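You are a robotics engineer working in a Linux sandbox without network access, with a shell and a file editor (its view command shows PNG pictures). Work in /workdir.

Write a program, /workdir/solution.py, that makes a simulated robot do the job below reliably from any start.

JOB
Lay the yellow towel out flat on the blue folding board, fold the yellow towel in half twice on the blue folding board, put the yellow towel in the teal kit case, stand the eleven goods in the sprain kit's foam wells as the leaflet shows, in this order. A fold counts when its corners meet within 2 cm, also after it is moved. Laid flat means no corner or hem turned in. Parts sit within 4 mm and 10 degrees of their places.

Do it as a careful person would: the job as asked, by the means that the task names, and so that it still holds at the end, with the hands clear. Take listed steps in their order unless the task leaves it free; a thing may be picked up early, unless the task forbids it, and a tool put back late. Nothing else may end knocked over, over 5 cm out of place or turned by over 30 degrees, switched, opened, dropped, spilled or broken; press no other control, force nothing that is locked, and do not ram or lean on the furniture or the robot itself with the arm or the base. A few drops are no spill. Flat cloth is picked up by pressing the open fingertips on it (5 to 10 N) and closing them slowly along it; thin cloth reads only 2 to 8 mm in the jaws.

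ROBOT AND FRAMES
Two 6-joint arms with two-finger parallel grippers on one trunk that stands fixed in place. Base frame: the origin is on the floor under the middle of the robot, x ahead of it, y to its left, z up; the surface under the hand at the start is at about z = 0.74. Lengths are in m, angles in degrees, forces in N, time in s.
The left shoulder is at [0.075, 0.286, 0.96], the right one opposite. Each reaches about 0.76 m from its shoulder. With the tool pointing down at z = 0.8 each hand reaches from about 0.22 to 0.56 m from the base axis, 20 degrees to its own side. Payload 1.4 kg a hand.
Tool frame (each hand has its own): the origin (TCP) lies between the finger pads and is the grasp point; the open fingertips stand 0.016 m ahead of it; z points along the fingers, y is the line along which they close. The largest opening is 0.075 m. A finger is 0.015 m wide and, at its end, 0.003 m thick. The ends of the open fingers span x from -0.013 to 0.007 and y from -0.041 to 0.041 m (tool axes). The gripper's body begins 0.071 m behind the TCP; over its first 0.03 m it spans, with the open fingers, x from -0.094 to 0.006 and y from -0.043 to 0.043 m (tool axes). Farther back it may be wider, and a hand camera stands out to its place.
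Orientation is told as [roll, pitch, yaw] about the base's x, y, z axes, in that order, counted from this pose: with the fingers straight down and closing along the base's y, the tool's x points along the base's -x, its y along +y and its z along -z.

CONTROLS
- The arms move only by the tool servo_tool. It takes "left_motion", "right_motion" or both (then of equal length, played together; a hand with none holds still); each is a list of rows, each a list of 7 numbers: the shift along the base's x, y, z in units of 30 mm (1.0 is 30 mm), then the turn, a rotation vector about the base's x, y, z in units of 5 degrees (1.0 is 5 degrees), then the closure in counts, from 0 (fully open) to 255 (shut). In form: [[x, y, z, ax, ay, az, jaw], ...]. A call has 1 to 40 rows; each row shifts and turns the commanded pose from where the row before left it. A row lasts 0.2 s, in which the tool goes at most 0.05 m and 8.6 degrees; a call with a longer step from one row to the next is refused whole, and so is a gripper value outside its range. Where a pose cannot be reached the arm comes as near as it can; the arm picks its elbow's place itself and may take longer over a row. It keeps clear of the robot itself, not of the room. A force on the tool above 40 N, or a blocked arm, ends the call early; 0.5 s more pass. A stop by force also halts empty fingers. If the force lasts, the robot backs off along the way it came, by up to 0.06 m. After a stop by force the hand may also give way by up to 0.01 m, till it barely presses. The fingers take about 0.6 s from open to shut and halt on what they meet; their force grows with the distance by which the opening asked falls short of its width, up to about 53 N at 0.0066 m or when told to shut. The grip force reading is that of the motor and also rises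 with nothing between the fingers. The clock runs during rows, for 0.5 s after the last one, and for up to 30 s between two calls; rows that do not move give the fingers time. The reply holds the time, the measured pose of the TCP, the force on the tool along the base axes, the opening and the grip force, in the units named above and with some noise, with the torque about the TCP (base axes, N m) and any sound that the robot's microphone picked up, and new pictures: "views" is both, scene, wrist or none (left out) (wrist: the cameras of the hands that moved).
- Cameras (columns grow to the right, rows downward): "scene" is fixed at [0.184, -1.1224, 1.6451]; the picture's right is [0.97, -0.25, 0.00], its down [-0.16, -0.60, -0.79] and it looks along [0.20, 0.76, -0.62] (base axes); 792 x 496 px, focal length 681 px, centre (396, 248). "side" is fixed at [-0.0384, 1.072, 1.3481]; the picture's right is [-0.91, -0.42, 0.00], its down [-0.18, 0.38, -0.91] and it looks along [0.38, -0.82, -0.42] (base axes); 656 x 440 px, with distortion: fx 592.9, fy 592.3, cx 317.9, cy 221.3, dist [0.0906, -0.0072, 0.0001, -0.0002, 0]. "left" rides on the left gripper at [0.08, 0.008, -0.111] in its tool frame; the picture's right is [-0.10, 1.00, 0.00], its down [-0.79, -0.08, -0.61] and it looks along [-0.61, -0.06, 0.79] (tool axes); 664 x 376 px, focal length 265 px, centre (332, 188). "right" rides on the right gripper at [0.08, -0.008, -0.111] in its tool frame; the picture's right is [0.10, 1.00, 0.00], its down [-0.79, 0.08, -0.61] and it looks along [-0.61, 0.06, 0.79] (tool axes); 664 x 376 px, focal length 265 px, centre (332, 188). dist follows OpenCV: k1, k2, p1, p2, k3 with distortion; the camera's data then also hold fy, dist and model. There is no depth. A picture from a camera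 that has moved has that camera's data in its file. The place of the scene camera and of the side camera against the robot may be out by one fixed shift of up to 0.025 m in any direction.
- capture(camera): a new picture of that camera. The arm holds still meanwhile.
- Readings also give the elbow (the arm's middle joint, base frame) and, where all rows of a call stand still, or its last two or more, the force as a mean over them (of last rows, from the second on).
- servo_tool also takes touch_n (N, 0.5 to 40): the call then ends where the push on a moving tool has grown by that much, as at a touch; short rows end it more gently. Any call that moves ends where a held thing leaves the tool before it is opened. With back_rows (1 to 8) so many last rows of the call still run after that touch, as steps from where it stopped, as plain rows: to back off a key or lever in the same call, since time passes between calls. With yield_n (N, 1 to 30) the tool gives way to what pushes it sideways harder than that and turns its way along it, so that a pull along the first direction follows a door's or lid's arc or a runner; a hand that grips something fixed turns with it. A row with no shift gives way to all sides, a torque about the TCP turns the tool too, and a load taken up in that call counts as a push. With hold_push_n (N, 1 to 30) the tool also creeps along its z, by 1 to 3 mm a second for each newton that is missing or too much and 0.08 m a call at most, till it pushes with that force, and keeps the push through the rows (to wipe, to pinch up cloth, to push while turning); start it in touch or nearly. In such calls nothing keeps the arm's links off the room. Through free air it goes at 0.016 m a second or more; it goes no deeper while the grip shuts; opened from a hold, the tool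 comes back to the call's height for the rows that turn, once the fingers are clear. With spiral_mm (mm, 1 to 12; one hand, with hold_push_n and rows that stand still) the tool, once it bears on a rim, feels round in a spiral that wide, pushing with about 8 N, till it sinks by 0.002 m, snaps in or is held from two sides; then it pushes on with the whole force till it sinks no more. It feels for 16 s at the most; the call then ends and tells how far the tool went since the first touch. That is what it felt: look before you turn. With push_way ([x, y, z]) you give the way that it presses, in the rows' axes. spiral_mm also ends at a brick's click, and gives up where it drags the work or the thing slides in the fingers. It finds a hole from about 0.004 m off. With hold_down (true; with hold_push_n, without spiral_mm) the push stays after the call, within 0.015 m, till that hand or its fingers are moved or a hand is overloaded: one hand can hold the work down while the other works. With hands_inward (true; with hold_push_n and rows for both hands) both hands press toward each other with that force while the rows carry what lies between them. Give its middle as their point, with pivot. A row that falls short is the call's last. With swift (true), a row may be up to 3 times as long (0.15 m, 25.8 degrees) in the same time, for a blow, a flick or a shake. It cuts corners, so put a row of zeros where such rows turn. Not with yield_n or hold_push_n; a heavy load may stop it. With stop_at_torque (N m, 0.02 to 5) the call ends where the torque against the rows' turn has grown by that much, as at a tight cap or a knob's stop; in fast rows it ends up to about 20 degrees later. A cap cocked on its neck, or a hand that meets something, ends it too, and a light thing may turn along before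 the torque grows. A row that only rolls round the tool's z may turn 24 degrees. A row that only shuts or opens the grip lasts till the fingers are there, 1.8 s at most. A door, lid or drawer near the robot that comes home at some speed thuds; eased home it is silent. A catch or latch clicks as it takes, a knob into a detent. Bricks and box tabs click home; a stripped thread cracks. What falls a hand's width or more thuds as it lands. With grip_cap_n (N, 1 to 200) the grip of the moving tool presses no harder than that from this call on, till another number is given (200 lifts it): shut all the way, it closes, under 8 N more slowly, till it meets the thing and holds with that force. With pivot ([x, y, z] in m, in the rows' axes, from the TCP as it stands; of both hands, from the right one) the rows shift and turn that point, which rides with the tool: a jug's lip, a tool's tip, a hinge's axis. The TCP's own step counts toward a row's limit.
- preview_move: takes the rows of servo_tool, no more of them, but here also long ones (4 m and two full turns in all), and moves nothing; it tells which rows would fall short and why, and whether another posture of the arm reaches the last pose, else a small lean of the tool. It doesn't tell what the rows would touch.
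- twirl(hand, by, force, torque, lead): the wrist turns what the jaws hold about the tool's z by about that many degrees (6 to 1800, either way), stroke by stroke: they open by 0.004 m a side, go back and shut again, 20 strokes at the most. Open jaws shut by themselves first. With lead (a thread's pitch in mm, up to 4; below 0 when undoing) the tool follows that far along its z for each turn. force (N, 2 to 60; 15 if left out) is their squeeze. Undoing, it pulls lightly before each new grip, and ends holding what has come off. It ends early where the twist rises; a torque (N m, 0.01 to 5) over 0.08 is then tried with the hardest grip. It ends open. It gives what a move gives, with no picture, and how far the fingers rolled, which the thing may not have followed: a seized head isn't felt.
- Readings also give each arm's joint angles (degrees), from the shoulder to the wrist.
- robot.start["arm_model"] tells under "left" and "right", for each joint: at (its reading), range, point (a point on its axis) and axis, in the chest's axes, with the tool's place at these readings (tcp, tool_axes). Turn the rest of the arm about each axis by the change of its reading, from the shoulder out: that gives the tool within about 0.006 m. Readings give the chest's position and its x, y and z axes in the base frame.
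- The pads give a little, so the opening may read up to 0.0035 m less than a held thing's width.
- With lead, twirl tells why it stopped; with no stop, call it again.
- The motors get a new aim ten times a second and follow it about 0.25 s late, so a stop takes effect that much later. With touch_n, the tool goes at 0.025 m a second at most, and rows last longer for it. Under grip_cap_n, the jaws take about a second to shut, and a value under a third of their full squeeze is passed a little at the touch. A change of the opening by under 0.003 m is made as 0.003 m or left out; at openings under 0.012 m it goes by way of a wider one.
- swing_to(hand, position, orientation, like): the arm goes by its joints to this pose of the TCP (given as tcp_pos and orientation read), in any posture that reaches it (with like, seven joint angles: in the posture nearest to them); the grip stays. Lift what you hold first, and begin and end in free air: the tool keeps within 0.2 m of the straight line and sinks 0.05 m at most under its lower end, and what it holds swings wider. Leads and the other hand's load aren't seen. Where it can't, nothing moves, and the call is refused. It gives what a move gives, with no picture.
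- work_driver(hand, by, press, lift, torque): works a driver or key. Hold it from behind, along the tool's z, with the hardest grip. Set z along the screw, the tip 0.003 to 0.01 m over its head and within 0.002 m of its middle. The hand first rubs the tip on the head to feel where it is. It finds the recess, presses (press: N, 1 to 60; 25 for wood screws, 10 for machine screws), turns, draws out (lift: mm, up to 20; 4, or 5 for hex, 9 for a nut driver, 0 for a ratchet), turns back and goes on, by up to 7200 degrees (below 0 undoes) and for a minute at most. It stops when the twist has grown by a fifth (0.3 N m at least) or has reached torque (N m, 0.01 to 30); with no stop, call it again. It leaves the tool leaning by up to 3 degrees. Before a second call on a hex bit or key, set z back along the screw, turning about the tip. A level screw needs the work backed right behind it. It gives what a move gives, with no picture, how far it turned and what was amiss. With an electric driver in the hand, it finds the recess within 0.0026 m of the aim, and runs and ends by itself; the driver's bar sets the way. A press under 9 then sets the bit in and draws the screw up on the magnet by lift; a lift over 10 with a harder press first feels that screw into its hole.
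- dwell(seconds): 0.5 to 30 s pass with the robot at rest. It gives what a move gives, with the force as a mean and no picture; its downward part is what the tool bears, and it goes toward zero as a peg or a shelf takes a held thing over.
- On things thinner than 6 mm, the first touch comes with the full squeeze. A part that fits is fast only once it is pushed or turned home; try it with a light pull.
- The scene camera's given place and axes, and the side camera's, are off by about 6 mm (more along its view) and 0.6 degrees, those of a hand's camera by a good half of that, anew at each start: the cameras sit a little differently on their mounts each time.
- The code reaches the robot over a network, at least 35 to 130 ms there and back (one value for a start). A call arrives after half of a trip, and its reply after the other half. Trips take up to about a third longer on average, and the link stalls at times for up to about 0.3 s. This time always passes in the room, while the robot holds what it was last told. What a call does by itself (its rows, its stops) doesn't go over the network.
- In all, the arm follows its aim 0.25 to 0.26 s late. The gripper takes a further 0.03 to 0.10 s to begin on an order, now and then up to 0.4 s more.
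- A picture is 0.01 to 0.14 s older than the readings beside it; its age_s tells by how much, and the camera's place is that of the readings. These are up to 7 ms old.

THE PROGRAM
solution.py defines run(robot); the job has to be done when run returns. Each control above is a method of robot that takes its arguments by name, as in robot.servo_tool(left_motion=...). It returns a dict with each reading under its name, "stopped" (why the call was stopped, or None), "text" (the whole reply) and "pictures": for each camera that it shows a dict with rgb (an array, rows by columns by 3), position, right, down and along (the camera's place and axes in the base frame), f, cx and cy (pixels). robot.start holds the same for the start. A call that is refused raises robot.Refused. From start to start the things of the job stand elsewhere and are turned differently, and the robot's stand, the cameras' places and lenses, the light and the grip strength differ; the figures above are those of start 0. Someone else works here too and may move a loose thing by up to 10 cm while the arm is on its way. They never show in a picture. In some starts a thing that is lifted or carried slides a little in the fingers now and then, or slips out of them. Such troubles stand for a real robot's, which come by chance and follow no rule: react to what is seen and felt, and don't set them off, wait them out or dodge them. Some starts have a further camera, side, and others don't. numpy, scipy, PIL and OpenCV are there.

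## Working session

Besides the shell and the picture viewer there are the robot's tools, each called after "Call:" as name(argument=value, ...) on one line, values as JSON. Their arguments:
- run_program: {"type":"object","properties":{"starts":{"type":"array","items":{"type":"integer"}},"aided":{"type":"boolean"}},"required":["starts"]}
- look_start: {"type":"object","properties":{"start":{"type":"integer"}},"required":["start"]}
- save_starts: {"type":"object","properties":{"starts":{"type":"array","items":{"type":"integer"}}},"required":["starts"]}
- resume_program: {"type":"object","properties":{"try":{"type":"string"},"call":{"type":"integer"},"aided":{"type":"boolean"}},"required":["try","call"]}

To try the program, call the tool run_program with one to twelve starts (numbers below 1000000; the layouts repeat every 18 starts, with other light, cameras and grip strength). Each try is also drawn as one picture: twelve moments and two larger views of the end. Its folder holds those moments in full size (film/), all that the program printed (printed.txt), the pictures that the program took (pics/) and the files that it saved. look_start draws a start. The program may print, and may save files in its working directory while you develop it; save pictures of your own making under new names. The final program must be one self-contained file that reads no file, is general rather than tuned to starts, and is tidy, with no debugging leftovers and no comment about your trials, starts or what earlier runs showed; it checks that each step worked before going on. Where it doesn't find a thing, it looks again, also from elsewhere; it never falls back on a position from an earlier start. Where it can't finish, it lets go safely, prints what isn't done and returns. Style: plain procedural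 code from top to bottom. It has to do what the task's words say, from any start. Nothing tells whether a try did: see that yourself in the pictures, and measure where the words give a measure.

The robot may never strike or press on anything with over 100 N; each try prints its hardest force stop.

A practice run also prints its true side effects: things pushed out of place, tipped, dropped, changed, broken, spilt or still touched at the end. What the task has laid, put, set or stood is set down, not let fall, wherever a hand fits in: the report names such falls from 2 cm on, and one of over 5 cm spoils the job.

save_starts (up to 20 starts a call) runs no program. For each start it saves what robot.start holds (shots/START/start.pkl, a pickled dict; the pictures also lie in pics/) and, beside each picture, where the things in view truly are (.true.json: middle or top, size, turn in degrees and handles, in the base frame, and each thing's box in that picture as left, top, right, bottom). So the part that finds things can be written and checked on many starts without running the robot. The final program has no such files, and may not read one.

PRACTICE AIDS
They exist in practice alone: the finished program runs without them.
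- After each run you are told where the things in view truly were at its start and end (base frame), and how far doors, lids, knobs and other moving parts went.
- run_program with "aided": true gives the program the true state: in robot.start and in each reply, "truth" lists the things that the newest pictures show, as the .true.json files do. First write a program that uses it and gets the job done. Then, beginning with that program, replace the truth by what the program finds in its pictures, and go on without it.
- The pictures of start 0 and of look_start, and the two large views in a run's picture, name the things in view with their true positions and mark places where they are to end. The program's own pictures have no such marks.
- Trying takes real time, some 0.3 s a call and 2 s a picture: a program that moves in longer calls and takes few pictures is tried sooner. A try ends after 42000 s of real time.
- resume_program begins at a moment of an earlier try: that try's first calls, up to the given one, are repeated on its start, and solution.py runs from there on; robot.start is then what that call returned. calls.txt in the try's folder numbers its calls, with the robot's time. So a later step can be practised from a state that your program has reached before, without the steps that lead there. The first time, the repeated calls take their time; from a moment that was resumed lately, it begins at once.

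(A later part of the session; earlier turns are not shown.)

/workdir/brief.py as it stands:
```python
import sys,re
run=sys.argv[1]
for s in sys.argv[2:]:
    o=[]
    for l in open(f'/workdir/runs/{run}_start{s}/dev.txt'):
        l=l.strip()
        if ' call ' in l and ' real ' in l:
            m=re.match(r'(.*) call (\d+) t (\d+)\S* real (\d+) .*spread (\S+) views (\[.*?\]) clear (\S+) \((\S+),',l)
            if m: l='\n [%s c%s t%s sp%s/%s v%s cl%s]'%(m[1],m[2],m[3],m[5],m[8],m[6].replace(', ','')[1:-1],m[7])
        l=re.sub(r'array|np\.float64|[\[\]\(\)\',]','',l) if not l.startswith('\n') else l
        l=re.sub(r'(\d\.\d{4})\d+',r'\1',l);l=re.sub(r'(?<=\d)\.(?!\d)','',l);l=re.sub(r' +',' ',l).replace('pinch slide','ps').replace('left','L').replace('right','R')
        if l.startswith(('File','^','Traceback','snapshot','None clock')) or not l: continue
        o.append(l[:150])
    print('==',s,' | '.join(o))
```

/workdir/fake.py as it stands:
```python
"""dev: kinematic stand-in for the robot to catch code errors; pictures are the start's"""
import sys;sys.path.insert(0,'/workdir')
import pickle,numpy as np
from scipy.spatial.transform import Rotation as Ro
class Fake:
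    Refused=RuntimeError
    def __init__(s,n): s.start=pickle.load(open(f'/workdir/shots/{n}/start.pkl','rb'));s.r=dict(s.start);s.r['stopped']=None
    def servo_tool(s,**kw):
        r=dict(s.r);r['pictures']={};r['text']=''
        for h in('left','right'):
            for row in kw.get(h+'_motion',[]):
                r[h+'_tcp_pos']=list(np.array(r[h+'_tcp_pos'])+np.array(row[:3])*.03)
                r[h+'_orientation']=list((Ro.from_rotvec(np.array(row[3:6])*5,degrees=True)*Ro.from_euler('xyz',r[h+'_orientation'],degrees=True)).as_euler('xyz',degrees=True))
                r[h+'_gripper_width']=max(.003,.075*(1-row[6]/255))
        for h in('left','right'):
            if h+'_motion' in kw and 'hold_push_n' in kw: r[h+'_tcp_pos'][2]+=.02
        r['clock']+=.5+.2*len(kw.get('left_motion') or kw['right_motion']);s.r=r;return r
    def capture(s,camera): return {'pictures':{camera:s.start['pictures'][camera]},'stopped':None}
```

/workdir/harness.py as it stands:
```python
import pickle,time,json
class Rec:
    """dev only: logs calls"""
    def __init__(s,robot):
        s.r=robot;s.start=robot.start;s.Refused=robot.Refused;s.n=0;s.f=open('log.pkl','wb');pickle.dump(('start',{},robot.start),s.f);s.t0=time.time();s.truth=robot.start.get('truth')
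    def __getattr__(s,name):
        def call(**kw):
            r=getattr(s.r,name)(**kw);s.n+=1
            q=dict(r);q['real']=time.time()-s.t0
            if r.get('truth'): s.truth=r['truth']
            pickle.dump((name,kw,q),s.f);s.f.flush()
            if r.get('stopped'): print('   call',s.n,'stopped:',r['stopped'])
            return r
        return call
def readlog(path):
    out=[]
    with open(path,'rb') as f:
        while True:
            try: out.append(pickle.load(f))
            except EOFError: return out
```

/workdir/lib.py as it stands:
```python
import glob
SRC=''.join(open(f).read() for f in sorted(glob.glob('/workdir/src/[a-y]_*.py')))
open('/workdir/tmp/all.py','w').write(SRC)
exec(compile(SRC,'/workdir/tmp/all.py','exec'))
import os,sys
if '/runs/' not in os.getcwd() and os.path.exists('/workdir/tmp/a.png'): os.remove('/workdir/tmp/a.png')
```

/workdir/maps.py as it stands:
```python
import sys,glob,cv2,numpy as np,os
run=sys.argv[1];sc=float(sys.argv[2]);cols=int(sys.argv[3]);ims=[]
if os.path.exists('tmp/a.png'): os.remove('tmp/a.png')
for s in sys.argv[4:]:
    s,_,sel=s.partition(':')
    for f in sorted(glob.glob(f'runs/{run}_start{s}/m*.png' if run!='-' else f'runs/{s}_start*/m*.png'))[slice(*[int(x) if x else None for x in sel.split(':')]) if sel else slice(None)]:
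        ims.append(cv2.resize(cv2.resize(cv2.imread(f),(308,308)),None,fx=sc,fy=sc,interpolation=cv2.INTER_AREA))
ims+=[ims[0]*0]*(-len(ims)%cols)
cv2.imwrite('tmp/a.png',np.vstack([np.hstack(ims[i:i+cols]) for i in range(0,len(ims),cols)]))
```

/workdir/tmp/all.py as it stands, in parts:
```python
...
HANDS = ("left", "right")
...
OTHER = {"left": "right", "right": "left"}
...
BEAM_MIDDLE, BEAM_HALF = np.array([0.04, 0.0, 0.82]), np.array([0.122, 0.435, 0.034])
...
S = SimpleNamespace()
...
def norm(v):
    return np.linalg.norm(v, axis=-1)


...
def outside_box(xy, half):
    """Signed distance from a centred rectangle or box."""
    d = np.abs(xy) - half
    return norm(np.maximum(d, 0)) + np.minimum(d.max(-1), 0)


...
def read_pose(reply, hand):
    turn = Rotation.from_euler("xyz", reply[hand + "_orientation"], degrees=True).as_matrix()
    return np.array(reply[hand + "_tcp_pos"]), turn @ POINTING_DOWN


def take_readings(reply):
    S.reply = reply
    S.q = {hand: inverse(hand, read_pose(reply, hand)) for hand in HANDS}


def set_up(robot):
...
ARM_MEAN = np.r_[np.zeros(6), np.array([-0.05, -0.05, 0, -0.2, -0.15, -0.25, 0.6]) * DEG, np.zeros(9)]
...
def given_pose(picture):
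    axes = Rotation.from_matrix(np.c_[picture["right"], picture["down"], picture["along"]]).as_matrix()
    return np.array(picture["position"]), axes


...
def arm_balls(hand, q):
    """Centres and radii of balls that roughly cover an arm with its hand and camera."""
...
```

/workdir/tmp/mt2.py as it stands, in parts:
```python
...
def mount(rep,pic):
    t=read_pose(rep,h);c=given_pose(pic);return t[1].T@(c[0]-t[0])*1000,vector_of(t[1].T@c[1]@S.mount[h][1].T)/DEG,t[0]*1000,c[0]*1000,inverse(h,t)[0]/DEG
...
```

View /workdir/start0/pics/000_scene.png

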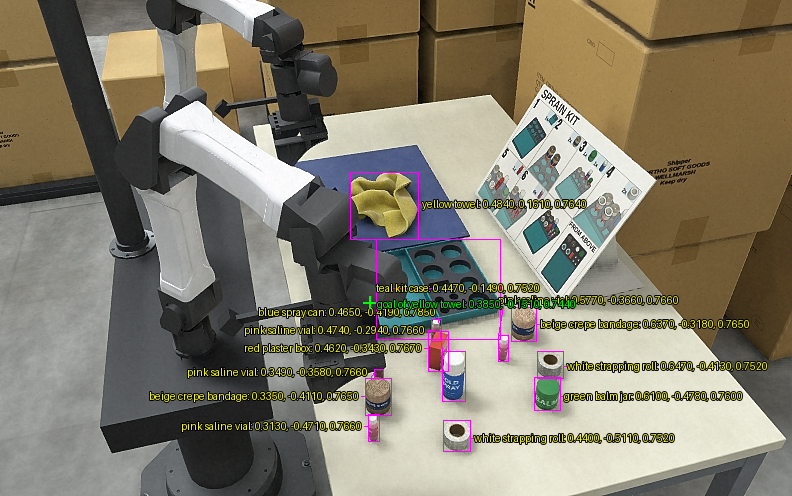

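```bash
cd /workdir && python3 brief.py 010 0 1 2 3 4 5 6 7 8 9 10 11 | cut -c1-420
```

```text
== 0 
 [whole 0 c6 t14 sp0.34/0.35 v11 cl1.00] | ps -4.1 1.1 tilt 8 0.0044 | 
 [tail c17 t49 sp0.32/0.33 v10 cl0.61] | ps 6.9 8 tilt 25 0.003 | C L 90 144 0.0042 R 33 96 0.003 | 
 [apex c29 t84 sp0.35/0.45 v1 cl0.79] | ps 8.9 0.6 tilt 8 0.003 | B L 14 54 0.003 R 29 227 0.0029 | span 0.2228 | 
 [whole 0 c46 t133 sp0.75/0.72 v11 cl1.00] | ps 16.3 2.2 18.7 10 tilt 20 38 0.0032 0.0027 | pair L 7 248 0.0032 R 26 171 0.0027 | 
 [whole 1 c64 t190 sp1.01/1.0 v11 cl1.00] | ps -2.2 -9 0.2 -0.6 tilt 8 8 0.0025 0.0034 | fold L 18 256 0.0034 R 13 243 0.0025 | goals 0.566 0.292 0.547 -0.001 0.543 -0.005 0.753 |  0.564 0.292 0.754 |  0.437 0.295 0.827 |  0.416 0.023 0.845 | ends {L: 0.549 0.276 R: 0.531 0.008} {L: -0.0174 R: 0.0075} 0.551 0.274 0.763 0.529 0.008 0.758 | 
 [fold1 c84 t244 sp0.51/0.51 v11 cl1.00] | GAPS 1 15 16 284 289 293 297 rect 0.309 0.148 sides 0.136 0.288 0.143 0.313 | ps -3.7 -1.1 tilt 10 0.0055 | fold2 L 69 76 0.0055 | end 0.478 0.011 0.479 0.017 0.767 | 
 [fold2 c100 t273 sp0.32/0.32 v11 cl0.99] | GAPS 2 10 28 31 131 137 162 rect 0.221 0.159 sides 0.143 0.197 0.161 0.131 | ps 3.4 1.3 tilt 21 0.0034 | carry L 59 61 0.0034 | 
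 [bay c114 t302 sp0.32/0.33 v1 cl1.00] | GAPS 3 98 112 130 211 218 311 rect 0.127 0.334 sides 0.072 0.298 0 0.348
== 1 
 [whole 0 c6 t14 sp0.38/0.38 v11 cl1.00] | ps -5 -0.2 tilt 8 0.0045 | 
 [tail c23 t59 sp0.58/0.58 v11110 cl0.63] | ps 1.6 6.9 tilt 50 0.0048 | C L 10 83 0.0042 R 20 152 0.0048 | 
 [apex c38 t102 sp0.58/0.63 v11 cl0.82] | pinch missed 0.0 None | missed: the fingers closed on nothing None 0.0 0.0029 | 
 [whole 0 c54 t131 sp0.63/0.63 v11 cl1.00] | pinch missed 0.0054 0.0 None | missed: the fingers closed on nothing None 0.0054 0.0 | 
 [whole 0 c71 t178 sp0.64/0.64 v11 cl1.00] | pinch missed 0.0054 0.0 None | missed: the fingers closed on nothing None 0.0054 0.0 | 
 [whole 0 c90 t229 sp0.64/0.64 v111 cl1.00] | missed: the corner is out of reach None 0.0371 0.0371 | 
 [whole 0 c99 t252 sp0.64/0.64 v11 cl1.00] | ps -2.6 -1 tilt 8 0.0038 | 
 [tail c110 t283 sp0.50/0.57 v11 cl0.70] | ps -1.3 0.4 tilt 23 0.0077 | C L 61 101 0.0035 R 32 153 0.0077 | 
 [apex c123 t319 sp0.38/0.47 v1 cl0.82] | pinch missed 0.0 None | missed: the fingers closed on nothing None 0.0 0.0074 | try: job | ~~~^^ | shape=lay_flat;S.flat=1;snapshot;first_foldshape;give_up_grips | give_up_grips | ~~~~~~~~~~~~~^^ | if S.replyclock>250 and not hasattrSflat: raise Stuckdev time | <run_path>.Stuck: dev time | L_tcp_pos: 0.4279 0.185 0.9362 | L_orientation: 1.0 3.4 45.5 | L_force: 0.8 0.1 -3.1 | 
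== 2 
 [whole 0 c6 t14 sp0.35/0.35 v11 cl1.00] | ps -4.3 -1.5 tilt 8 0.0037 | 
 [tail c17 t55 sp0.78/0.64 v11 cl0.51] | ps 1.4 7 tilt 43 0.0031 | C L 58 136 0.0037 R 22 151 0.0031 | 
 [apex c30 t86 sp0.51/0.61 v0 cl0.65] | ps 0.3 -2.8 tilt 8 0.0019 | B L 14 89 0.0019 R 20 210 0.0031 | span 0.2274 | 
 [whole 1 c49 t142 sp0.98/0.99 v111 cl1.00] | pinch missed 0.0025 0.0 None | first_foldshape;give_up_grips | ~~~~~~~~~~^^^^^^^ | starts places = pinch_corners{"R": corners0 1 way "L": corners3 0 way} | ~~~~~~~~~~~~~^^^^^^^^^^^^^^^^^^^^^^^^^^^^^^^^^^^^^^^^^^^^^^^^^^^^^^^^^^^^^^^ | return seen pinchgrips | ~~~~~^^^^^^^ | try: r=_pinchgrips | ~~~~~~^^^^^^^ | raise Missed"the fingers closed on nothing" | <run_path>.Misse
== 3 
 [whole 0 c6 t13 sp0.42/0.43 v10 cl1.00] | ps -2.5 0.4 tilt 8 0.0052 | 
 [tail c15 t48 sp0.43/0.39 v1 cl0.36] | ps 1.7 7.5 tilt 50 0.0052 | C L 61 200 0.0049 R 27 55 0.0052 | 
 [apex c27 t84 sp0.26/0.29 v1 cl0.87] | ps -5.9 -2 tilt 8 0.006 | B L 81 131 0.006 R 24 75 0.0049 | span 0.2290 | 
 [whole 0 c46 t145 sp0.61/0.61 v101 cl1.00] | ps -3.8 0.3 tilt 8 0.0047 | 
 [tail c57 t179 sp0.66/0.63 v11 cl0.46] | ps 1.4 4.5 tilt 40 0.0036 | C L 61 122 0.0047 R 23 196 0.0036 | 
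 [apex c70 t211 sp0.41/0.52 v1 cl0.81] | ps -3.8 1.4 tilt 8 0.0039 | B L 15 48 0.0039 R 16 202 0.0034 | span 0.2277 | 
 [whole 0 c91 t269 sp0.91/0.91 v1111 cl1.00] | ps -6 -7 3.1 1.4 tilt 8 23 0.0023 0.0036 | pair L 18 256 0.0023 R 30 239 0.0036 | try: job | ~~~^^ | shape=lay_flat;S.flat=1;snapshot;first_foldshape;give_up_grips | give_up_grips | ~~~~~~~~~~~~~^^ | if S.replyclock>250 and not hasattrSflat: raise Stuckdev time | <run_path>.Stuck: dev time | L_tcp_pos: 0.5192 0.4236 0.8611 | L_orientation: -7.7 -3.7 91.9 | L_force: -0.3 
== 4 
 [whole 0 c6 t15 sp0.46/0.46 v11 cl0.99] | ps -3.8 0.4 tilt 8 0.0053 | 
 [tail c17 t53 sp0.37/0.46 v11 cl0.76] | ps -1.4 2.2 tilt 33 0.0047 | C L 57 220 0.0049 R 29 37 0.0047 | 
 [apex c30 t86 sp0.37/0.44 v1 cl0.84] | pinch missed 0.0 None | missed: the fingers closed on nothing None 0.0 0.0046 | 
 [whole 0 c45 t114 sp0.44/0.45 v11 cl1.00] | ps -3.1 2.4 tilt 8 0.0027 | 
 [tail c58 t151 sp0.45/0.46 v111 cl0.83] | ps -4.6 -3.3 tilt 4 0.0025 | C L 18 158 0.0023 R 20 233 0.0025 | 
 [apex c75 t181 sp0.40/0.51 v0 cl0.82] | ps -3.8 1.7 tilt 8 0.0035 | B L 16 48 0.0035 R 14 244 0.0025 | span 0.2313 | 
 [whole 0 c94 t241 sp0.90/0.89 v111 cl1.00] | pinch missed 0.0088 0.0 None | missed: the fingers closed on nothing None 0.0088 0.0 | try: job | ~~~^^ | shape=lay_flat;S.flat=1;snapshot;first_foldshape;give_up_grips | give_up_grips | ~~~~~~~~~~~~~^^ | if S.replyclock>250 and not hasattrSflat: raise Stuckdev time | <run_path>.Stuck: dev time | L_tcp_pos: 0.3111 0.3111 0.7994 | L_orientation: 1.8 -5.9 95.8 | L_force: 0.
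== 5 
 [whole 0 c6 t15 sp0.35/0.34 v11 cl1.00] | ps -2.4 0.4 tilt 8 0.006 | 
 [tail c17 t50 sp0.37/0.51 v11 cl0.59] | ps -0.2 3.5 tilt 23 0.0047 | C L 61 103 0.0042 R 20 115 0.0047 | 
 [apex c30 t88 sp0.37/0.4 v1 cl0.86] | ps -4.9 2.2 tilt 8 0.0055 | B L 18 53 0.0055 R 17 111 0.0047 | span 0.2245 | 
 [whole 0 c47 t137 sp0.82/0.81 v11 cl1.00] | ps -3.2 -0.5 2.6 -0.2 tilt 8 8 0.0021 0.0034 | pair L 16 265 0.0021 R 20 188 0.0034 | 
 [whole 1 c70 t201 sp1.01/1.0 v101 cl1.00] | ps -7.4 -1.8 -0.1 -6 tilt 8 8 0.0078 0.0034 | pair L 18 251 0.0078 R 15 248 0.0034 | missed: the towel slipped or the arm was stopped stopped in row 22 L hand: the held thing L the tool; the commanded pose is now the measured one 0.0 0 | 
 [whole 0 c95 t269 sp0.35/0.34 v11111 cl0.70] | ps -2.4 -0.8 tilt 8 0.006 | 
 [tail c106 t305 sp0.59/0.65 v11 cl0.67] | ps -1.8 3.3 tilt 8 0.0049 | C L 15 143 0.0034 R 22 167 0.0049 | 
 [apex c119 t344 sp0.42/0.46 v1 cl0.86] | ps -0.3 -1.3 tilt 8 0.0018 | B L 14 33 0.0018 R 20 218 0.0047 | span 0.2136 | try: job | ~~~^^ | shape=lay_flat;S.flat=1;snapshot;first_foldshape;give_up_grips | give_up_grips | ~~~~~~~~~~~~~^^ | if S.replyclock>250 and not hasattrSflat: raise Stuckdev time | <run_path>.Stuck: dev time | L_tcp_pos: 0.5632 0.2538 0.8658 | L_orientation: -8.3 0.4 89.1 | L_force: -1.8 0.4 -2.3 |
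== 6 
 [whole 0 c6 t12 sp0.38/0.37 v11 cl1.00] | ps 3 -2.5 tilt 28 0.0067 | 
 [tail c23 t56 sp0.34/0.33 v11111 cl0.69] | ps -1.4 3.2 tilt 38 0.0042 | C L 33 224 0.0032 R 31 67 0.0042 | 
 [apex c35 t85 sp0.19/0.28 v1 cl0.75] | pinch missed 0.0 None | missed: the fingers closed on nothing None 0.0 0.0034 | 
 [whole 0 c60 t121 sp0.28/0.3 v1111 cl1.00] | ps -1.4 0.6 tilt 8 0.0053 | 
 [tail c71 t154 sp0.44/0.48 v11 cl0.88] | pinch missed 0.0 None | missed: the fingers closed on nothing None 0.005 0.0 | 
 [whole 0 c93 t193 sp0.50/0.51 v11111 cl0.99] | ps -10.6 3.1 tilt 8 0.0071 | 
 [tail c102 t224 sp0.14/0.3 v1 cl0.64] | ps -7.8 3.3 tilt 50 0.0044 | C L 64 120 0.0063 R 24 114 0.0044 | 
 [apex c115 t257 sp0.22/0.29 v1 cl0.84] | pinch missed 0.0 None | missed: the fingers closed on nothing None 0.0 0.0042 | try: job | ~~~^^ | shape=lay_flat;S.flat=1;snapshot;first_foldshape;give_up_grips | give_up_grips | ~~~~~~~~~~~~~^^ | if S.replyclock>250 and not hasattrSflat: raise Stuckdev time | <run_path>.Stuck: dev time | L_tcp_pos: 0.3856 0.2244 0.7714 | L_orientation: -0.2 -1.6 38.5 | L_force: -0.2 3.8 6.2
== 7 
 [whole 0 c6 t13 sp0.40/0.41 v10 cl1.00] | ps -4.5 0 tilt 8 0.0054 | 
 [tail c21 t62 sp0.40/0.35 v1111 cl0.48] | missed: the towel hangs too short None 0.0036 0.0749 | 
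 [whole 0 c32 t85 sp0.34/0.34 v101 cl1.00] | ps -5.1 -0.5 tilt 8 0.0065 | 
 [tail c45 t124 sp0.49/0.46 v111 cl0.48] | ps -3.3 1.2 tilt 50 0.0032 | C L 64 118 0.005 R 23 183 0.0032 | 
 [apex c58 t158 sp0.44/0.54 v1 cl0.75] | ps -2.4 0.5 tilt 8 0.005 | B L 12 146 0.005 R 19 114 0.0032 | span 0.2552 | 
 [whole 1 c79 t212 sp1.02/1.0 v1111 cl1.00] | ps -3.3 -3.9 2.6 -1.7 tilt 8 18 0.0022 0.0036 | pair L 15 251 0.0022 R 23 247 0.0036 | missed: the towel slipped or the arm was stopped stopped in row 22 L hand: the held thing L the tool; the commanded pose is now the measured one 0.0 0 | 
 [whole 0 c98 t272 sp0.22/0.23 v11 cl0.99] | ps -4 4.1 tilt 5 0.0068 | 
 [tail c107 t305 sp0.08/0.27 v1 cl0.66] | missed: the towel hangs too short None 0.004 0.0749 | try: job | ~~~^^ | shape=lay_flat;S.flat=1;snapshot;first_foldshape;give_up_grips | give_up_grips | ~~~~~~~~~~~~~^^ | if S.replyclock>250 and not hasattrSflat: raise Stuckdev time | <run_path>.Stuck: dev time | L_tcp_pos: 0.3369 0.5684 0.783 | L_orientation: 5.3 -9.5 0.7 | L_force: -2.7 -3.6 1.8 | L_moment: -0.25 0.0 -0.03
== 8 
 [whole 0 c6 t14 sp0.35/0.34 v11 cl1.00] | ps -3 -0.5 tilt 8 0.0072 | 
 [tail c15 t46 sp0.14/0.36 v1 cl0.29] | missed: the towel hangs too short None 0.0072 0.0749 | 
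 [whole 0 c26 t67 sp0.41/0.41 v111 cl1.00] | ps -2.5 -2.7 tilt 8 0.0048 | 
 [tail c37 t103 sp0.52/0.58 v11 cl0.77] | ps -2.8 -1.3 tilt 23 0.0043 | C L 14 77 0.0041 R 16 112 0.0043 | 
 [apex c52 t143 sp0.57/0.62 v11 cl0.83] | pinch missed 0.0 None | missed: the fingers closed on nothing None 0.0 0.0019 | 
 [whole 0 c78 t176 sp0.61/0.63 v10111 cl0.76] | pinch missed 0.0 0.0 None | missed: the fingers closed on nothing None 0.0 0.0 | 
 [whole 0 c91 t204 sp0.62/0.63 v11 cl1.00] | ps -8.1 -5.8 -6.6 4.2 tilt 8 50 0.0072 0.0048 | pair L 19 97 0.0072 R 18 145 0.0048 | 
 [whole 0 c111 t259 sp0.85/0.84 v111 cl1.00] | ps -1.5 0.7 -0.9 -11 tilt 8 8 0.0036 0.0034 | pair L 15 145 0.0036 R 12 176 0.0034 | try: job | ~~~^^ | shape=lay_flat;S.flat=1;snapshot;first_foldshape;give_up_grips | give_up_grips | ~~~~~~~~~~~~~^^ | if S.replyclock>250 and not hasattrSflat: raise Stuckdev time | <run_path>.Stuck: dev time | L_tcp_pos: 0.5233 0.3564 0.8687 | L_orientation: -12.2 1.4 92.5 | L_force: -1
== 9 
 [whole 0 c6 t16 sp0.34/0.35 v11 cl1.00] | ps 6.1 -1.5 tilt 8 0.0025 | 
 [tail c17 t55 sp0.38/0.45 v11 cl0.84] | ps -2.1 0.7 tilt 28 0.0036 | C L 34 200 0.0025 R 18 89 0.0036 | 
 [apex c30 t89 sp0.42/0.52 v0 cl0.81] | ps -1.6 2.4 tilt 8 0.0045 | B L 12 27 0.0045 R 17 236 0.0036 | span 0.2360 | 
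 [whole 0 c47 t145 sp0.99/1.0 v11 cl0.99] | ps -0.4 -1.7 0.9 -2 tilt 8 13 0.002 0.0022 | pair L 16 244 0.002 R 13 246 0.0022 | 
 [whole 1 c66 t201 sp0.98/0.98 v11 cl1.00] | ps 2.5 -5.4 -1.7 -2.1 tilt 13 8 0.0025 0.0025 | fold L 22 254 0.0025 R 17 251 0.0025 | goals 0.594 0.375 0.563 0.106 0.418 0.123 0.831 | 0.557 0.101 0.751 | 0.591 0.374 0.75  | 0.441 0.378 0.854 | ends {L: 0.576 0.358 R: 0.548 0.12 } {L: -0.0189 R: 0.0119} 0.572 0.357 0.76 0.546 0.121 0.758 | 
 [fold1 c86 t255 sp0.49/0.51 v11 cl1.00] | GAPS 1 14 18 258 262 270 274 rect 0.286 0.148 sides 0.141 0.272 0.144 0.293 | ps -5.7 -4.7 tilt 10 0.0056 | fold2 L 70 93 0.0056 | end 0.487 0.12 0.484 0.125 0.766 | 
 [fold2 c102 t295 sp0.31/0.34 v11 cl1.00] | GAPS 2 15 23 36 136 148 170 rect 0.223 0.168 sides 0.127 0.165 0.176 0.119 | ps -4.1 2 tilt 13 0.0084 | carry L 76 83 0.0084 | 
 [bay c118 t326 sp0.29/0.32 v11 cl1.00] | GAPS 3 36 40 84 100 113 136 rect 0.16 0.211 sides 0.186 0.102 0.151 0.15 
== 10 
 [whole 0 c6 t14 sp0.39/0.4 v11 cl1.00] | ps -1.2 -1.6 tilt 8 0.0034 | 
 [tail c15 t47 sp0.21/0.49 v1 cl0.68] | ps 5.3 8.3 tilt 53 0.0024 | C L 64 207 0.0029 R 19 96 0.0024 | 
 [apex c28 t82 sp0.42/0.5 v1 cl0.79] | ps 0.8 0.3 tilt 8 0.0036 | B L 12 207 0.0036 R 16 138 0.0023 | span 0.2526 | 
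 [whole 0 c45 t138 sp0.92/0.92 v11 cl1.00] | ps -5.3 -5.5 1.3 0.6 tilt 8 28 0.0028 0.0014 | pair L 14 249 0.0028 R 17 244 0.0014 | 
 [whole 1 c63 t188 sp1.00/1.0 v11 cl1.00] | ps 2.3 -0.9 -2.4 -4.7 tilt 23 8 0.0037 0.0034 | fold L 17 249 0.0034 R 10 242 0.0037 | goals 0.547 0.463 0.544 0.169 0.403 0.178 0.842 | 0.417 0.455 0.836 | 0.543 0.459 0.758 | 0.534 0.166 0.761 | ends {L: 0.531 0.441 R: 0.528 0.185} {L: -0.0216 R: 0.0159} 0.529 0.443 0.762 0.528 0.185 0.761 | 
 [fold1 c81 t230 sp0.51/0.51 v1 cl1.00] | GAPS 1 8 10 288 291 291 294 rect 0.144 0.298 sides 0.137 0.293 0.139 0.301 | ps -4.8 -2.6 tilt 10 0.0038 | fold2 L 61 76 0.0038 | end 0.488 0.186 0.485 0.192 0.771 | 
 [fold2 c97 t260 sp0.31/0.33 v11 cl1.00] | GAPS 2 6 27 32 133 137 164 rect 0.225 0.165 sides 0.125 0.156 0.152 0.147 | ps -5.8 -0.1 tilt 13 0.0062 | carry L 68 82 0.0062 | 
 [bay c115 t295 sp0.41/0.42 v11 cl0.99] | GAPS 3 99 104 133 199 225 313 rect 0.171 0.308 sides 0.07 0.308 0.155 0.207
== 11 
 [whole 0 c8 t17 sp0.40/0.41 v111 cl1.00] | ps -3.8 1 tilt 8 0.0019 | 
 [tail c17 t43 sp0.18/0.33 v1 cl0.68] | missed: the towel hangs too short None 0.0019 0.075 | 
 [whole 0 c28 t65 sp0.31/0.33 v111 cl1.00] | pinch missed 0.0 None | missed: the fingers closed on nothing None 0.0 0.075 | 
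 [whole 0 c42 t96 sp0.31/0.33 v111 cl1.00] | pinch missed 0.0 None | missed: the fingers closed on nothing None 0.0 0.075 | 
 [whole 0 c56 t124 sp0.31/0.33 v111 cl1.00] | pinch missed 0.0 None | missed: the fingers closed on nothing None 0.0 0.075 | 
 [whole 0 c70 t150 sp0.32/0.33 v111 cl1.00] | ps -3.1 -4.2 tilt 8 0.0039 | 
 [tail c81 t180 sp0.28/0.38 v1 cl0.83] | ps -0.7 2.8 tilt 33 0.0022 | C L 35 207 0.0029 R 14 97 0.0022 | 
 [apex c96 t213 sp0.41/0.5 v11 cl0.86] | ps -2.9 0.2 tilt 8 0.0034 | B L 14 111 0.0034 R 13 113 0.0022 | span 0.2252 | 
 [whole 1 c115 t266 sp1.00/1.0 v111 cl1.00] | ps -3 -3.5 -0.5 -0.3 tilt 8 13 0.0034 0.0021 | pair L 18 244 0.0034 R 20 241 0.0021 | try: job | ~~~^^ | shape=lay_flat;S.flat=1;snapshot;first_foldshape;give_up_grips | give_up_grips | ~~~~~~~~~~~~~^^ | if S.replyclock>250 and not hasattrSflat: raise Stuckdev time | <run_path>.Stuck: dev time | L_tcp_pos: 0.5183 0.3689 0.8704 | L_orientation: -11.8 0.2 89.2 | L_force: -0
```

```bash
cd /workdir && python3 maps.py 010 0.55 9 0::9 1::9 2::9 3::9 4::9 5::9 && python3 -c "
import cv2;print(cv2.imread('/workdir/tmp/a.png').shape)"
```

```text
(845, 1521, 3)
```

View /workdir/tmp/a.png

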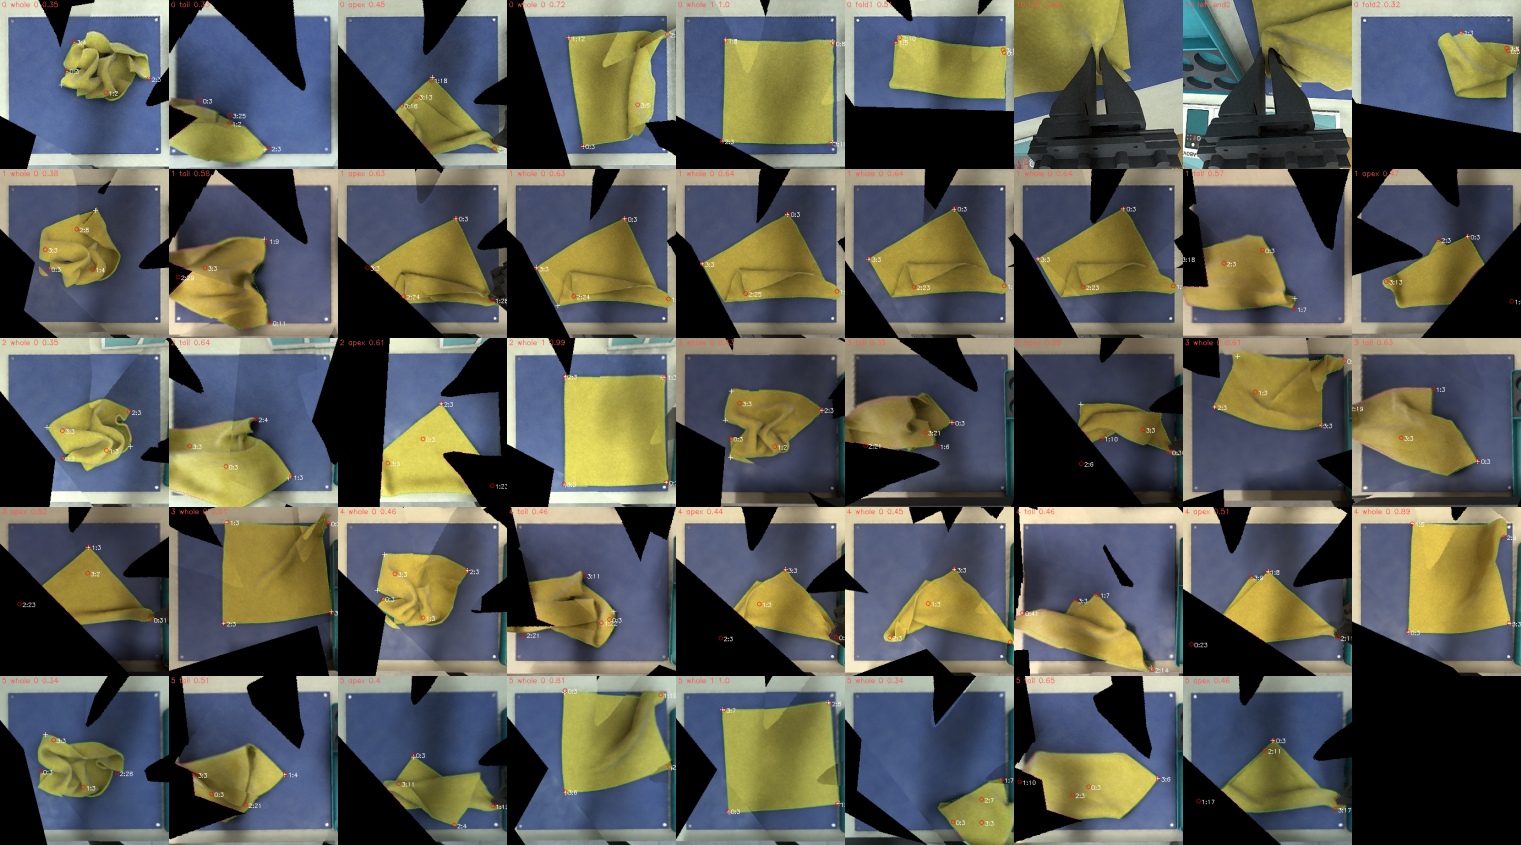

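```bash
cd /workdir && cat > tmp/avoid.py <<'EOF'
import sys;sys.path.insert(0,'/workdir')
exec(open('/workdir/lib.py').read())
from harness import *
import fake,re
np.set_printoptions(precision=3,suppress=True,linewidth=220)
def detail(hand,q,oq):
    own,r=arm_balls(hand,q);oth=arm_balls(OTHER[hand],oq)[0]
    d=norm(own[:,None]-oth)-r-r[:,None];i,j=np.unravel_index(d.argmin(),d.shape);return round(d.min(),3),int(i),int(j)
def bdetail(hand,q):
    c,r=arm_balls(hand,q);d=outside_box(c-BEAM_MIDDLE,BEAM_HALF)-r;return round(d.min(),3),int(d.argmin())
ok=[]
for s in range(12):
    L=readlog(f'runs/010_start{s}/log.pkl');rb=fake.Fake(s);set_up(rb);S.mount={}
    for cam in HANDS:
        pl,ax=given_pose(L[0][2]['pictures'][cam]);tcp,tool=read_pose(L[0][2],cam);S.mount[cam]=tool.T@(pl-tcp),tool.T@ax
    S.x=np.r_[np.zeros(6),ARM_MEAN,ARM_MEAN,np.zeros(6)]
    for i,(n,kw,r) in enumerate(L):
        if n!='servo_tool': continue
        take_readings(r)
        g=detail('left',S.q['left'],S.q['right']);b=[bdetail(h,S.q[h]) for h in HANDS]
        if 'out of reach' in r['text']:
            m=re.search(r'out of reach[^\n]*',r['text'])[0]
            print(s,i,[k[0] for k in kw if 'motion' in k],'gap',g,'beam',b,m[13:150])
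        else: ok.append((g[0],b[0][0],b[1][0],s,i,g[1],g[2],b[0][1],b[1][1]))
ok=np.array(ok)
for c in range(3): print(ok[np.argsort(ok[:,c])[:8]])
EOF
python3 tmp/avoid.py | sed 's/np.float64//g' | cut -c1-230
```

```text
0 30 ['l'] gap ((0.05), 9, 5) beam [((0.211), 9), ((0.063), 9)]  approached as far as the arm can: row 13 (row 13: the arm would meet the other arm; short by 0.005 m and 3.0 degrees)
0 47 ['l', 'r'] gap ((0.04), 0, 4) beam [((0.238), 0), ((0.059), 9)]  approached as far as the arm can: row 26 (row 26: the arm would meet the other arm; short by 0.016 m and 1.0 degrees)
0 53 ['l', 'r'] gap ((0.05), 0, 4) beam [((0.222), 0), ((0.026), 9)]  approached as far as the arm can: row 2 (row 2: the arm would meet the other arm; short by 0.014 m and 1.0 degrees)
1 39 ['l'] gap ((0.052), 9, 5) beam [((0.222), 9), ((0.039), 9)]  approached as far as the arm can: row 10 (row 10: the arm would meet the other arm; short by 0.013 m and 5.0 degrees)
1 41 ['l'] gap ((0.051), 9, 5) beam [((0.222), 9), ((0.039), 9)]  approached as far as the arm can: row 1 (row 1: the arm would meet the other arm; short by 0.035 m and 3.0 degrees)
1 45 ['r'] gap ((0.031), 9, 7) beam [((0.211), 9), ((0.038), 9)]  approached as far as the arm can: row 1 (row 1: the arm would meet the other arm; short by 0.009 m and 2.0 degrees)
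1 124 ['l'] gap ((0.032), 9, 4) beam [((0.241), 8), ((0.039), 9)]  approached as far as the arm can: row 3 (row 3: the arm would meet the other arm; short by 0.021 m and 6.0 degrees)
1 126 ['l'] gap ((0.033), 9, 4) beam [((0.242), 8), ((0.039), 9)]  approached as far as the arm can: row 1 (row 1: the arm would meet the other arm; short by 0.012 m and 5.0 degrees)
1 127 ['l'] gap ((0.033), 9, 4) beam [((0.242), 8), ((0.039), 9)]  approached as far as the arm can: row 1 (row 1: the arm would meet the other arm; short by 0.007 m and 1.0 degrees)
1 128 ['l'] gap ((0.033), 9, 4) beam [((0.242), 8), ((0.039), 9)]  approached as far as the arm can: row 1 (row 1: the arm would meet the robot's body; short by 0.0 m and 0.0 degrees)
1 129 ['l'] gap ((0.033), 9, 4) beam [((0.242), 8), ((0.039), 9)]  approached as far as the arm can: row 1 (row 1: the arm would meet the other arm; short by 0.007 m and 1.0 degrees)
1 130 ['l'] gap ((0.032), 9, 4) beam [((0.241), 8), ((0.039), 9)]  approached as far as the arm can: row 1 (row 1: the arm would meet the robot's body; short by 0.0 m and 0.0 degrees)
1 131 ['l'] gap ((0.032), 9, 4) beam [((0.241), 8), ((0.039), 9)]  approached as far as the arm can: row 1 (row 1: the arm would meet the other arm; short by 0.007 m and 1.0 degrees)
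1 132 ['l'] gap ((0.032), 9, 4) beam [((0.241), 8), ((0.039), 9)]  approached as far as the arm can: row 1 (row 1: the arm would meet the robot's body; short by 0.0 m and 0.0 degrees)
4 31 ['l'] gap ((0.05), 9, 5) beam [((0.197), 9), ((0.032), 9)]  approached as far as the arm can: row 10 (row 10: the arm would meet the other arm; short by 0.015 m and 7.0 degrees)
4 33 ['l'] gap ((0.049), 9, 5) beam [((0.197), 9), ((0.032), 9)]  approached as far as the arm can: row 1 (row 1: the arm would meet the other arm; short by 0.028 m and 5.0 degrees)
4 37 ['r'] gap ((0.032), 9, 7) beam [((0.174), 9), ((0.031), 9)]  approached as far as the arm can: row 1 (row 1: the arm would meet the other arm; short by 0.012 m and 3.0 degrees)
4 62 ['r'] gap ((0.183), 2, 4) beam [((0.07), 9), ((0.005), 8)]  approached as far as the arm can: row 2 (row 2: the arm would meet the robot's body; short by 0.004 m and 1.0 degrees)
4 63 ['r'] gap ((0.183), 2, 4) beam [((0.07), 9), ((0.005), 8)]  approached as far as the arm can: row 1 (row 1: the arm would meet the robot's body; short by 0.0 m and 0.0 degrees)
4 64 ['r'] gap ((0.183), 2, 4) beam [((0.07), 9), ((0.003), 8)]  approached as far as the arm can: row 1 (row 1: the arm would meet the robot's body; short by 0.011 m and 1.0 degrees)
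4 65 ['r'] gap ((0.183), 2, 4) beam [((0.071), 9), ((0.003), 8)]  approached as far as the arm can: row 1 (row 1: the arm would meet the robot's body; short by 0.0 m and 0.0 degrees)
4 66 ['r'] gap ((0.183), 2, 4) beam [((0.071), 9), ((0.003), 8)]  approached as far as the arm can: row 1 (row 1: the arm would meet the robot's body; short by 0.011 m and 1.0 degrees)
4 67 ['r'] gap ((0.183), 2, 4) beam [((0.071), 9), ((0.003), 8)]  approached as far as the arm can: row 1 (row 1: the arm would meet the robot's body; short by 0.0 m and 0.0 degrees)
6 36 ['l'] gap ((0.045), 8, 7) beam [((0.168), 9), ((0.055), 9)]  approached as far as the arm can: row 6 (row 6: the arm would meet the other arm; short by 0.01 m and 3.0 degrees)
6 38 ['l'] gap ((-0.017), 7, 7) beam [((0.109), 9), ((0.053), 9)]  approached as far as the arm can: row 10 (row 10: the arm would meet the other arm; short by 0.01 m and 0.0 degrees)
6 39 ['l'] gap ((-0.017), 7, 7) beam [((0.109), 9), ((0.053), 9)]  approached as far as the arm can: row 1 (row 1: the arm would meet the other arm; short by 0.008 m and 1.0 degrees)
6 40 ['l'] gap ((-0.017), 7, 7) beam [((0.109), 9), ((0.053), 9)]  approached as far as the arm can: row 1 (row 1: the arm would meet the robot's body; short by 0.0 m and 0.0 degrees)
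6 41 ['l'] gap ((-0.015), 7, 7) beam [((0.108), 9), ((0.052), 9)]  approached as far as the arm can: row 1 (row 1: the arm would meet the other arm; short by 0.003 m and 1.0 degrees)
6 42 ['l'] gap ((-0.015), 7, 7) beam [((0.108), 9), ((0.052), 9)]  approached as far as the arm can: row 1 (row 1: the arm would meet the robot's body; short by 0.0 m and 0.0 degrees)
6 43 ['l'] gap ((-0.015), 7, 7) beam [((0.107), 9), ((0.052), 9)]  approached as far as the arm can: row 1 (row 1: the arm would meet the other arm; short by 0.007 m and 1.0 degrees)
6 44 ['l'] gap ((-0.015), 7, 7) beam [((0.107), 9), ((0.052), 9)]  approached as far as the arm can: row 1 (row 1: the arm would meet the robot's body; short by 0.0 m and 0.0 degrees)
6 45 ['l'] gap ((-0.015), 7, 7) beam [((0.108), 9), ((0.051), 9)]  approached as far as the arm can: row 1 (row 1: the arm would meet the other arm; short by 0.013 m and 1.0 degrees)
6 46 ['r'] gap ((-0.015), 7, 7) beam [((0.108), 9), ((0.052), 9)]  approached as far as the arm can: row 1 (row 1: the arm would meet the other arm; short by 0.027 m and 5.0 degrees)
6 48 ['r'] gap ((-0.014), 7, 7) beam [((0.107), 9), ((0.051), 9)]  approached as far as the arm can: row 1 (row 1: the arm would meet the other arm; short by 0.029 m and 2.0 degrees)
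6 49 ['l'] gap ((-0.018), 7, 7) beam [((0.105), 9), ((0.051), 9)]  approached as far as the arm can: row 1 (row 1: the arm would meet the other arm; short by 0.009 m and 0.0 degrees)
6 74 ['r'] gap ((0.182), 7, 7) beam [((0.106), 9), ((0.004), 9)]  approached as far as the arm can: row 6 (row 6: the arm would meet the robot's body; short by 0.005 m and 0.0 degrees)
6 75 ['r'] gap ((0.182), 7, 7) beam [((0.106), 9), ((0.004), 9)]  approached as far as the arm can: row 1 (row 1: the arm would meet the robot's body; short by 0.015 m and 2.0 degrees)
6 118 ['l'] gap ((0.005), 9, 7) beam [((0.153), 9), ((0.055), 9)]  approached as far as the arm can: row 2 (row 2: the arm would meet the other arm; short by 0.01 m and 1.0 degrees)
8 51 ['l'] gap ((0.048), 9, 4) beam [((0.241), 9), ((0.033), 9)]  approached as far as the arm can: row 12 (row 12: the arm would meet the other arm; short by 0.006 m and 2.0 degrees)
8 53 ['l'] gap ((0.045), 9, 4) beam [((0.243), 9), ((0.033), 9)]  approached as far as the arm can: row 1 (row 1: the arm would meet the other arm; short by 0.016 m and 7.0 degrees)
8 55 ['l'] gap ((0.045), 9, 4) beam [((0.243), 9), ((0.033), 9)]  approached as far as the arm can: row 1 (row 1: the arm would meet the other arm; short by 0.014 m and 6.0 degrees)
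8 56 ['l'] gap ((0.045), 9, 4) beam [((0.243), 9), ((0.033), 9)]  approached as far as the arm can: row 1 (row 1: the arm would meet the other arm; short by 0.008 m and 1.0 degrees)
8 57 ['l'] gap ((0.045), 9, 4) beam [((0.243), 9), ((0.033), 9)]  approached as far as the arm can: row 1 (row 1: the arm would meet the robot's body; short by 0.0 m and 0.0 degrees)
8 58 ['l'] gap ((0.045), 9, 4) beam [((0.243), 9), ((0.033), 9)]  approached as far as the arm can: row 1 (row 1: the arm would meet the other arm; short by 0.006 m and 1.0 degrees)
8 59 ['l'] gap ((0.046), 9, 4) beam [((0.243), 9), ((0.033), 9)]  approached as far as the arm can: row 1 (row 1: the arm would meet the robot's body; short by 0.0 m and 0.0 degrees)
8 60 ['l'] gap ((0.046), 9, 4) beam [((0.243), 9), ((0.033), 9)]  approached as far as the arm can: row 1 (row 1: the arm would meet the other arm; short by 0.008 m and 1.0 degrees)
8 61 ['l'] gap ((0.046), 9, 4) beam [((0.243), 9), ((0.033), 9)]  approached as far as the arm can: row 1 (row 1: the arm would meet the robot's body; short by 0.0 m and 0.0 degrees)
8 65 ['r'] gap ((0.008), 9, 4) beam [((0.255), 8), ((0.048), 9)]  approached as far as the arm can: row 1 (row 1: the arm would meet the other arm; short by 0.006 m and 1.0 degrees)
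8 66 ['l'] gap ((0.008), 9, 4) beam [((0.256), 8), ((0.048), 9)]  approached as far as the arm can: row 1 (row 1: the arm would meet the other arm; short by 0.029 m and 2.0 degrees)
8 67 ['r'] gap ((0.008), 9, 4) beam [((0.256), 8), ((0.048), 9)]  approached as far as the arm can: row 1 (row 1: the arm would meet the other arm; short by 0.04 m and 2.0 degrees)
8 68 ['r'] gap ((0.008), 9, 4) beam [((0.257), 8), ((0.048), 9)]  approached as far as the arm can: row 1 (row 1: the arm would meet the other arm; short by 0.032 m and 2.0 degrees)
8 69 ['l'] gap ((0.039), 8, 5) beam [((0.229), 8), ((0.048), 9)]  approached as far as the arm can: row 9 (row 9: the arm would meet the other arm; short by 0.005 m and 3.0 degrees)
8 79 ['l', 'r'] gap ((0.004), 8, 7) beam [((0.261), 7), ((0.095), 9)]  approached as far as the arm can: row 5 (row 5: the arm would meet the other arm; short by 0.024 m and 5.0 degrees)
8 82 ['l', 'r'] gap ((-0.017), 8, 7) beam [((0.221), 7), ((0.089), 9)]  approached as far as the arm can: row 3 (row 3: the arm would meet the other arm; short by 0.016 m and 3.0 degrees)
8 83 ['l', 'r'] gap ((-0.018), 8, 7) beam [((0.219), 7), ((0.09), 9)]  approached as far as the arm can: row 1 (row 1: the arm would meet the other arm; short by 0.016 m and 2.0 degrees)
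[[ -0.03    0.226   0.117   8.     85.      7.      7.      7.      9.   ]
 [ -0.02    0.135   0.05    6.    121.      9.      7.      9.      9.   ]
 [ -0.019   0.135   0.051   6.    120.      9.      7.      9.      9.   ]
 [ -0.018   0.217   0.086   8.     84.      8.      7.      7.      9.   ]
 [ -0.014   0.108   0.051   6.     47.      7.      7.      9.      9.   ]
 [ -0.004   0.145   0.055   6.    119.      9.      7.      9.      9.   ]
 [ -0.004   0.185   0.038   5.    122.      9.      7.      9.      9.   ]
 [ -0.004   0.183   0.038   5.    124.      9.      7.      9.      9.   ]]
[[  0.143   0.007   0.033   8.     46.      7.      7.      9.      9.   ]
 [  0.144   0.007   0.033   8.     47.      7.      7.      9.      9.   ]
 [  0.504   0.01    0.177   7.    101.      0.      0.      7.      8.   ]
 [  0.122   0.011   0.042  11.     91.      7.      7.      9.      9.   ]
 [  0.504   0.011   0.179   6.     97.      0.      0.      9.      8.   ]
 [  0.122   0.012   0.043  11.     90.      7.      7.      9.      9.   ]
 [  0.505   0.012   0.178   7.    100.      0.      0.      7.      8.   ]
 [  0.504   0.012   0.177   7.    102.      0.      0.      7.      8.   ]]
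[[ 0.163  0.068 -0.     8.    41.     7.     7.     9.     7.   ]
 [ 0.162  0.068  0.001  8.    40.     7.     7.     9.     7.   ]
 [ 0.162  0.069  0.001  8.    42.     7.     7.     9.     7.   ]
 [ 0.176  0.071  0.003  4.    68.     1.     4.     9.     8.   ]
 [ 0.161  0.069  0.003  8.    43.     7.     7.     9.     7.   ]
 [ 0.178  0.106  0.005  6.    76.     7.     7.     9.     9.   ]
 [ 0.182  0.07   0.005  4.    61.     2.     4.     9.     8.   ]
 [ 0.151  0.07   0.006  4.    59.     0.     4.     9.     8.   ]]
```

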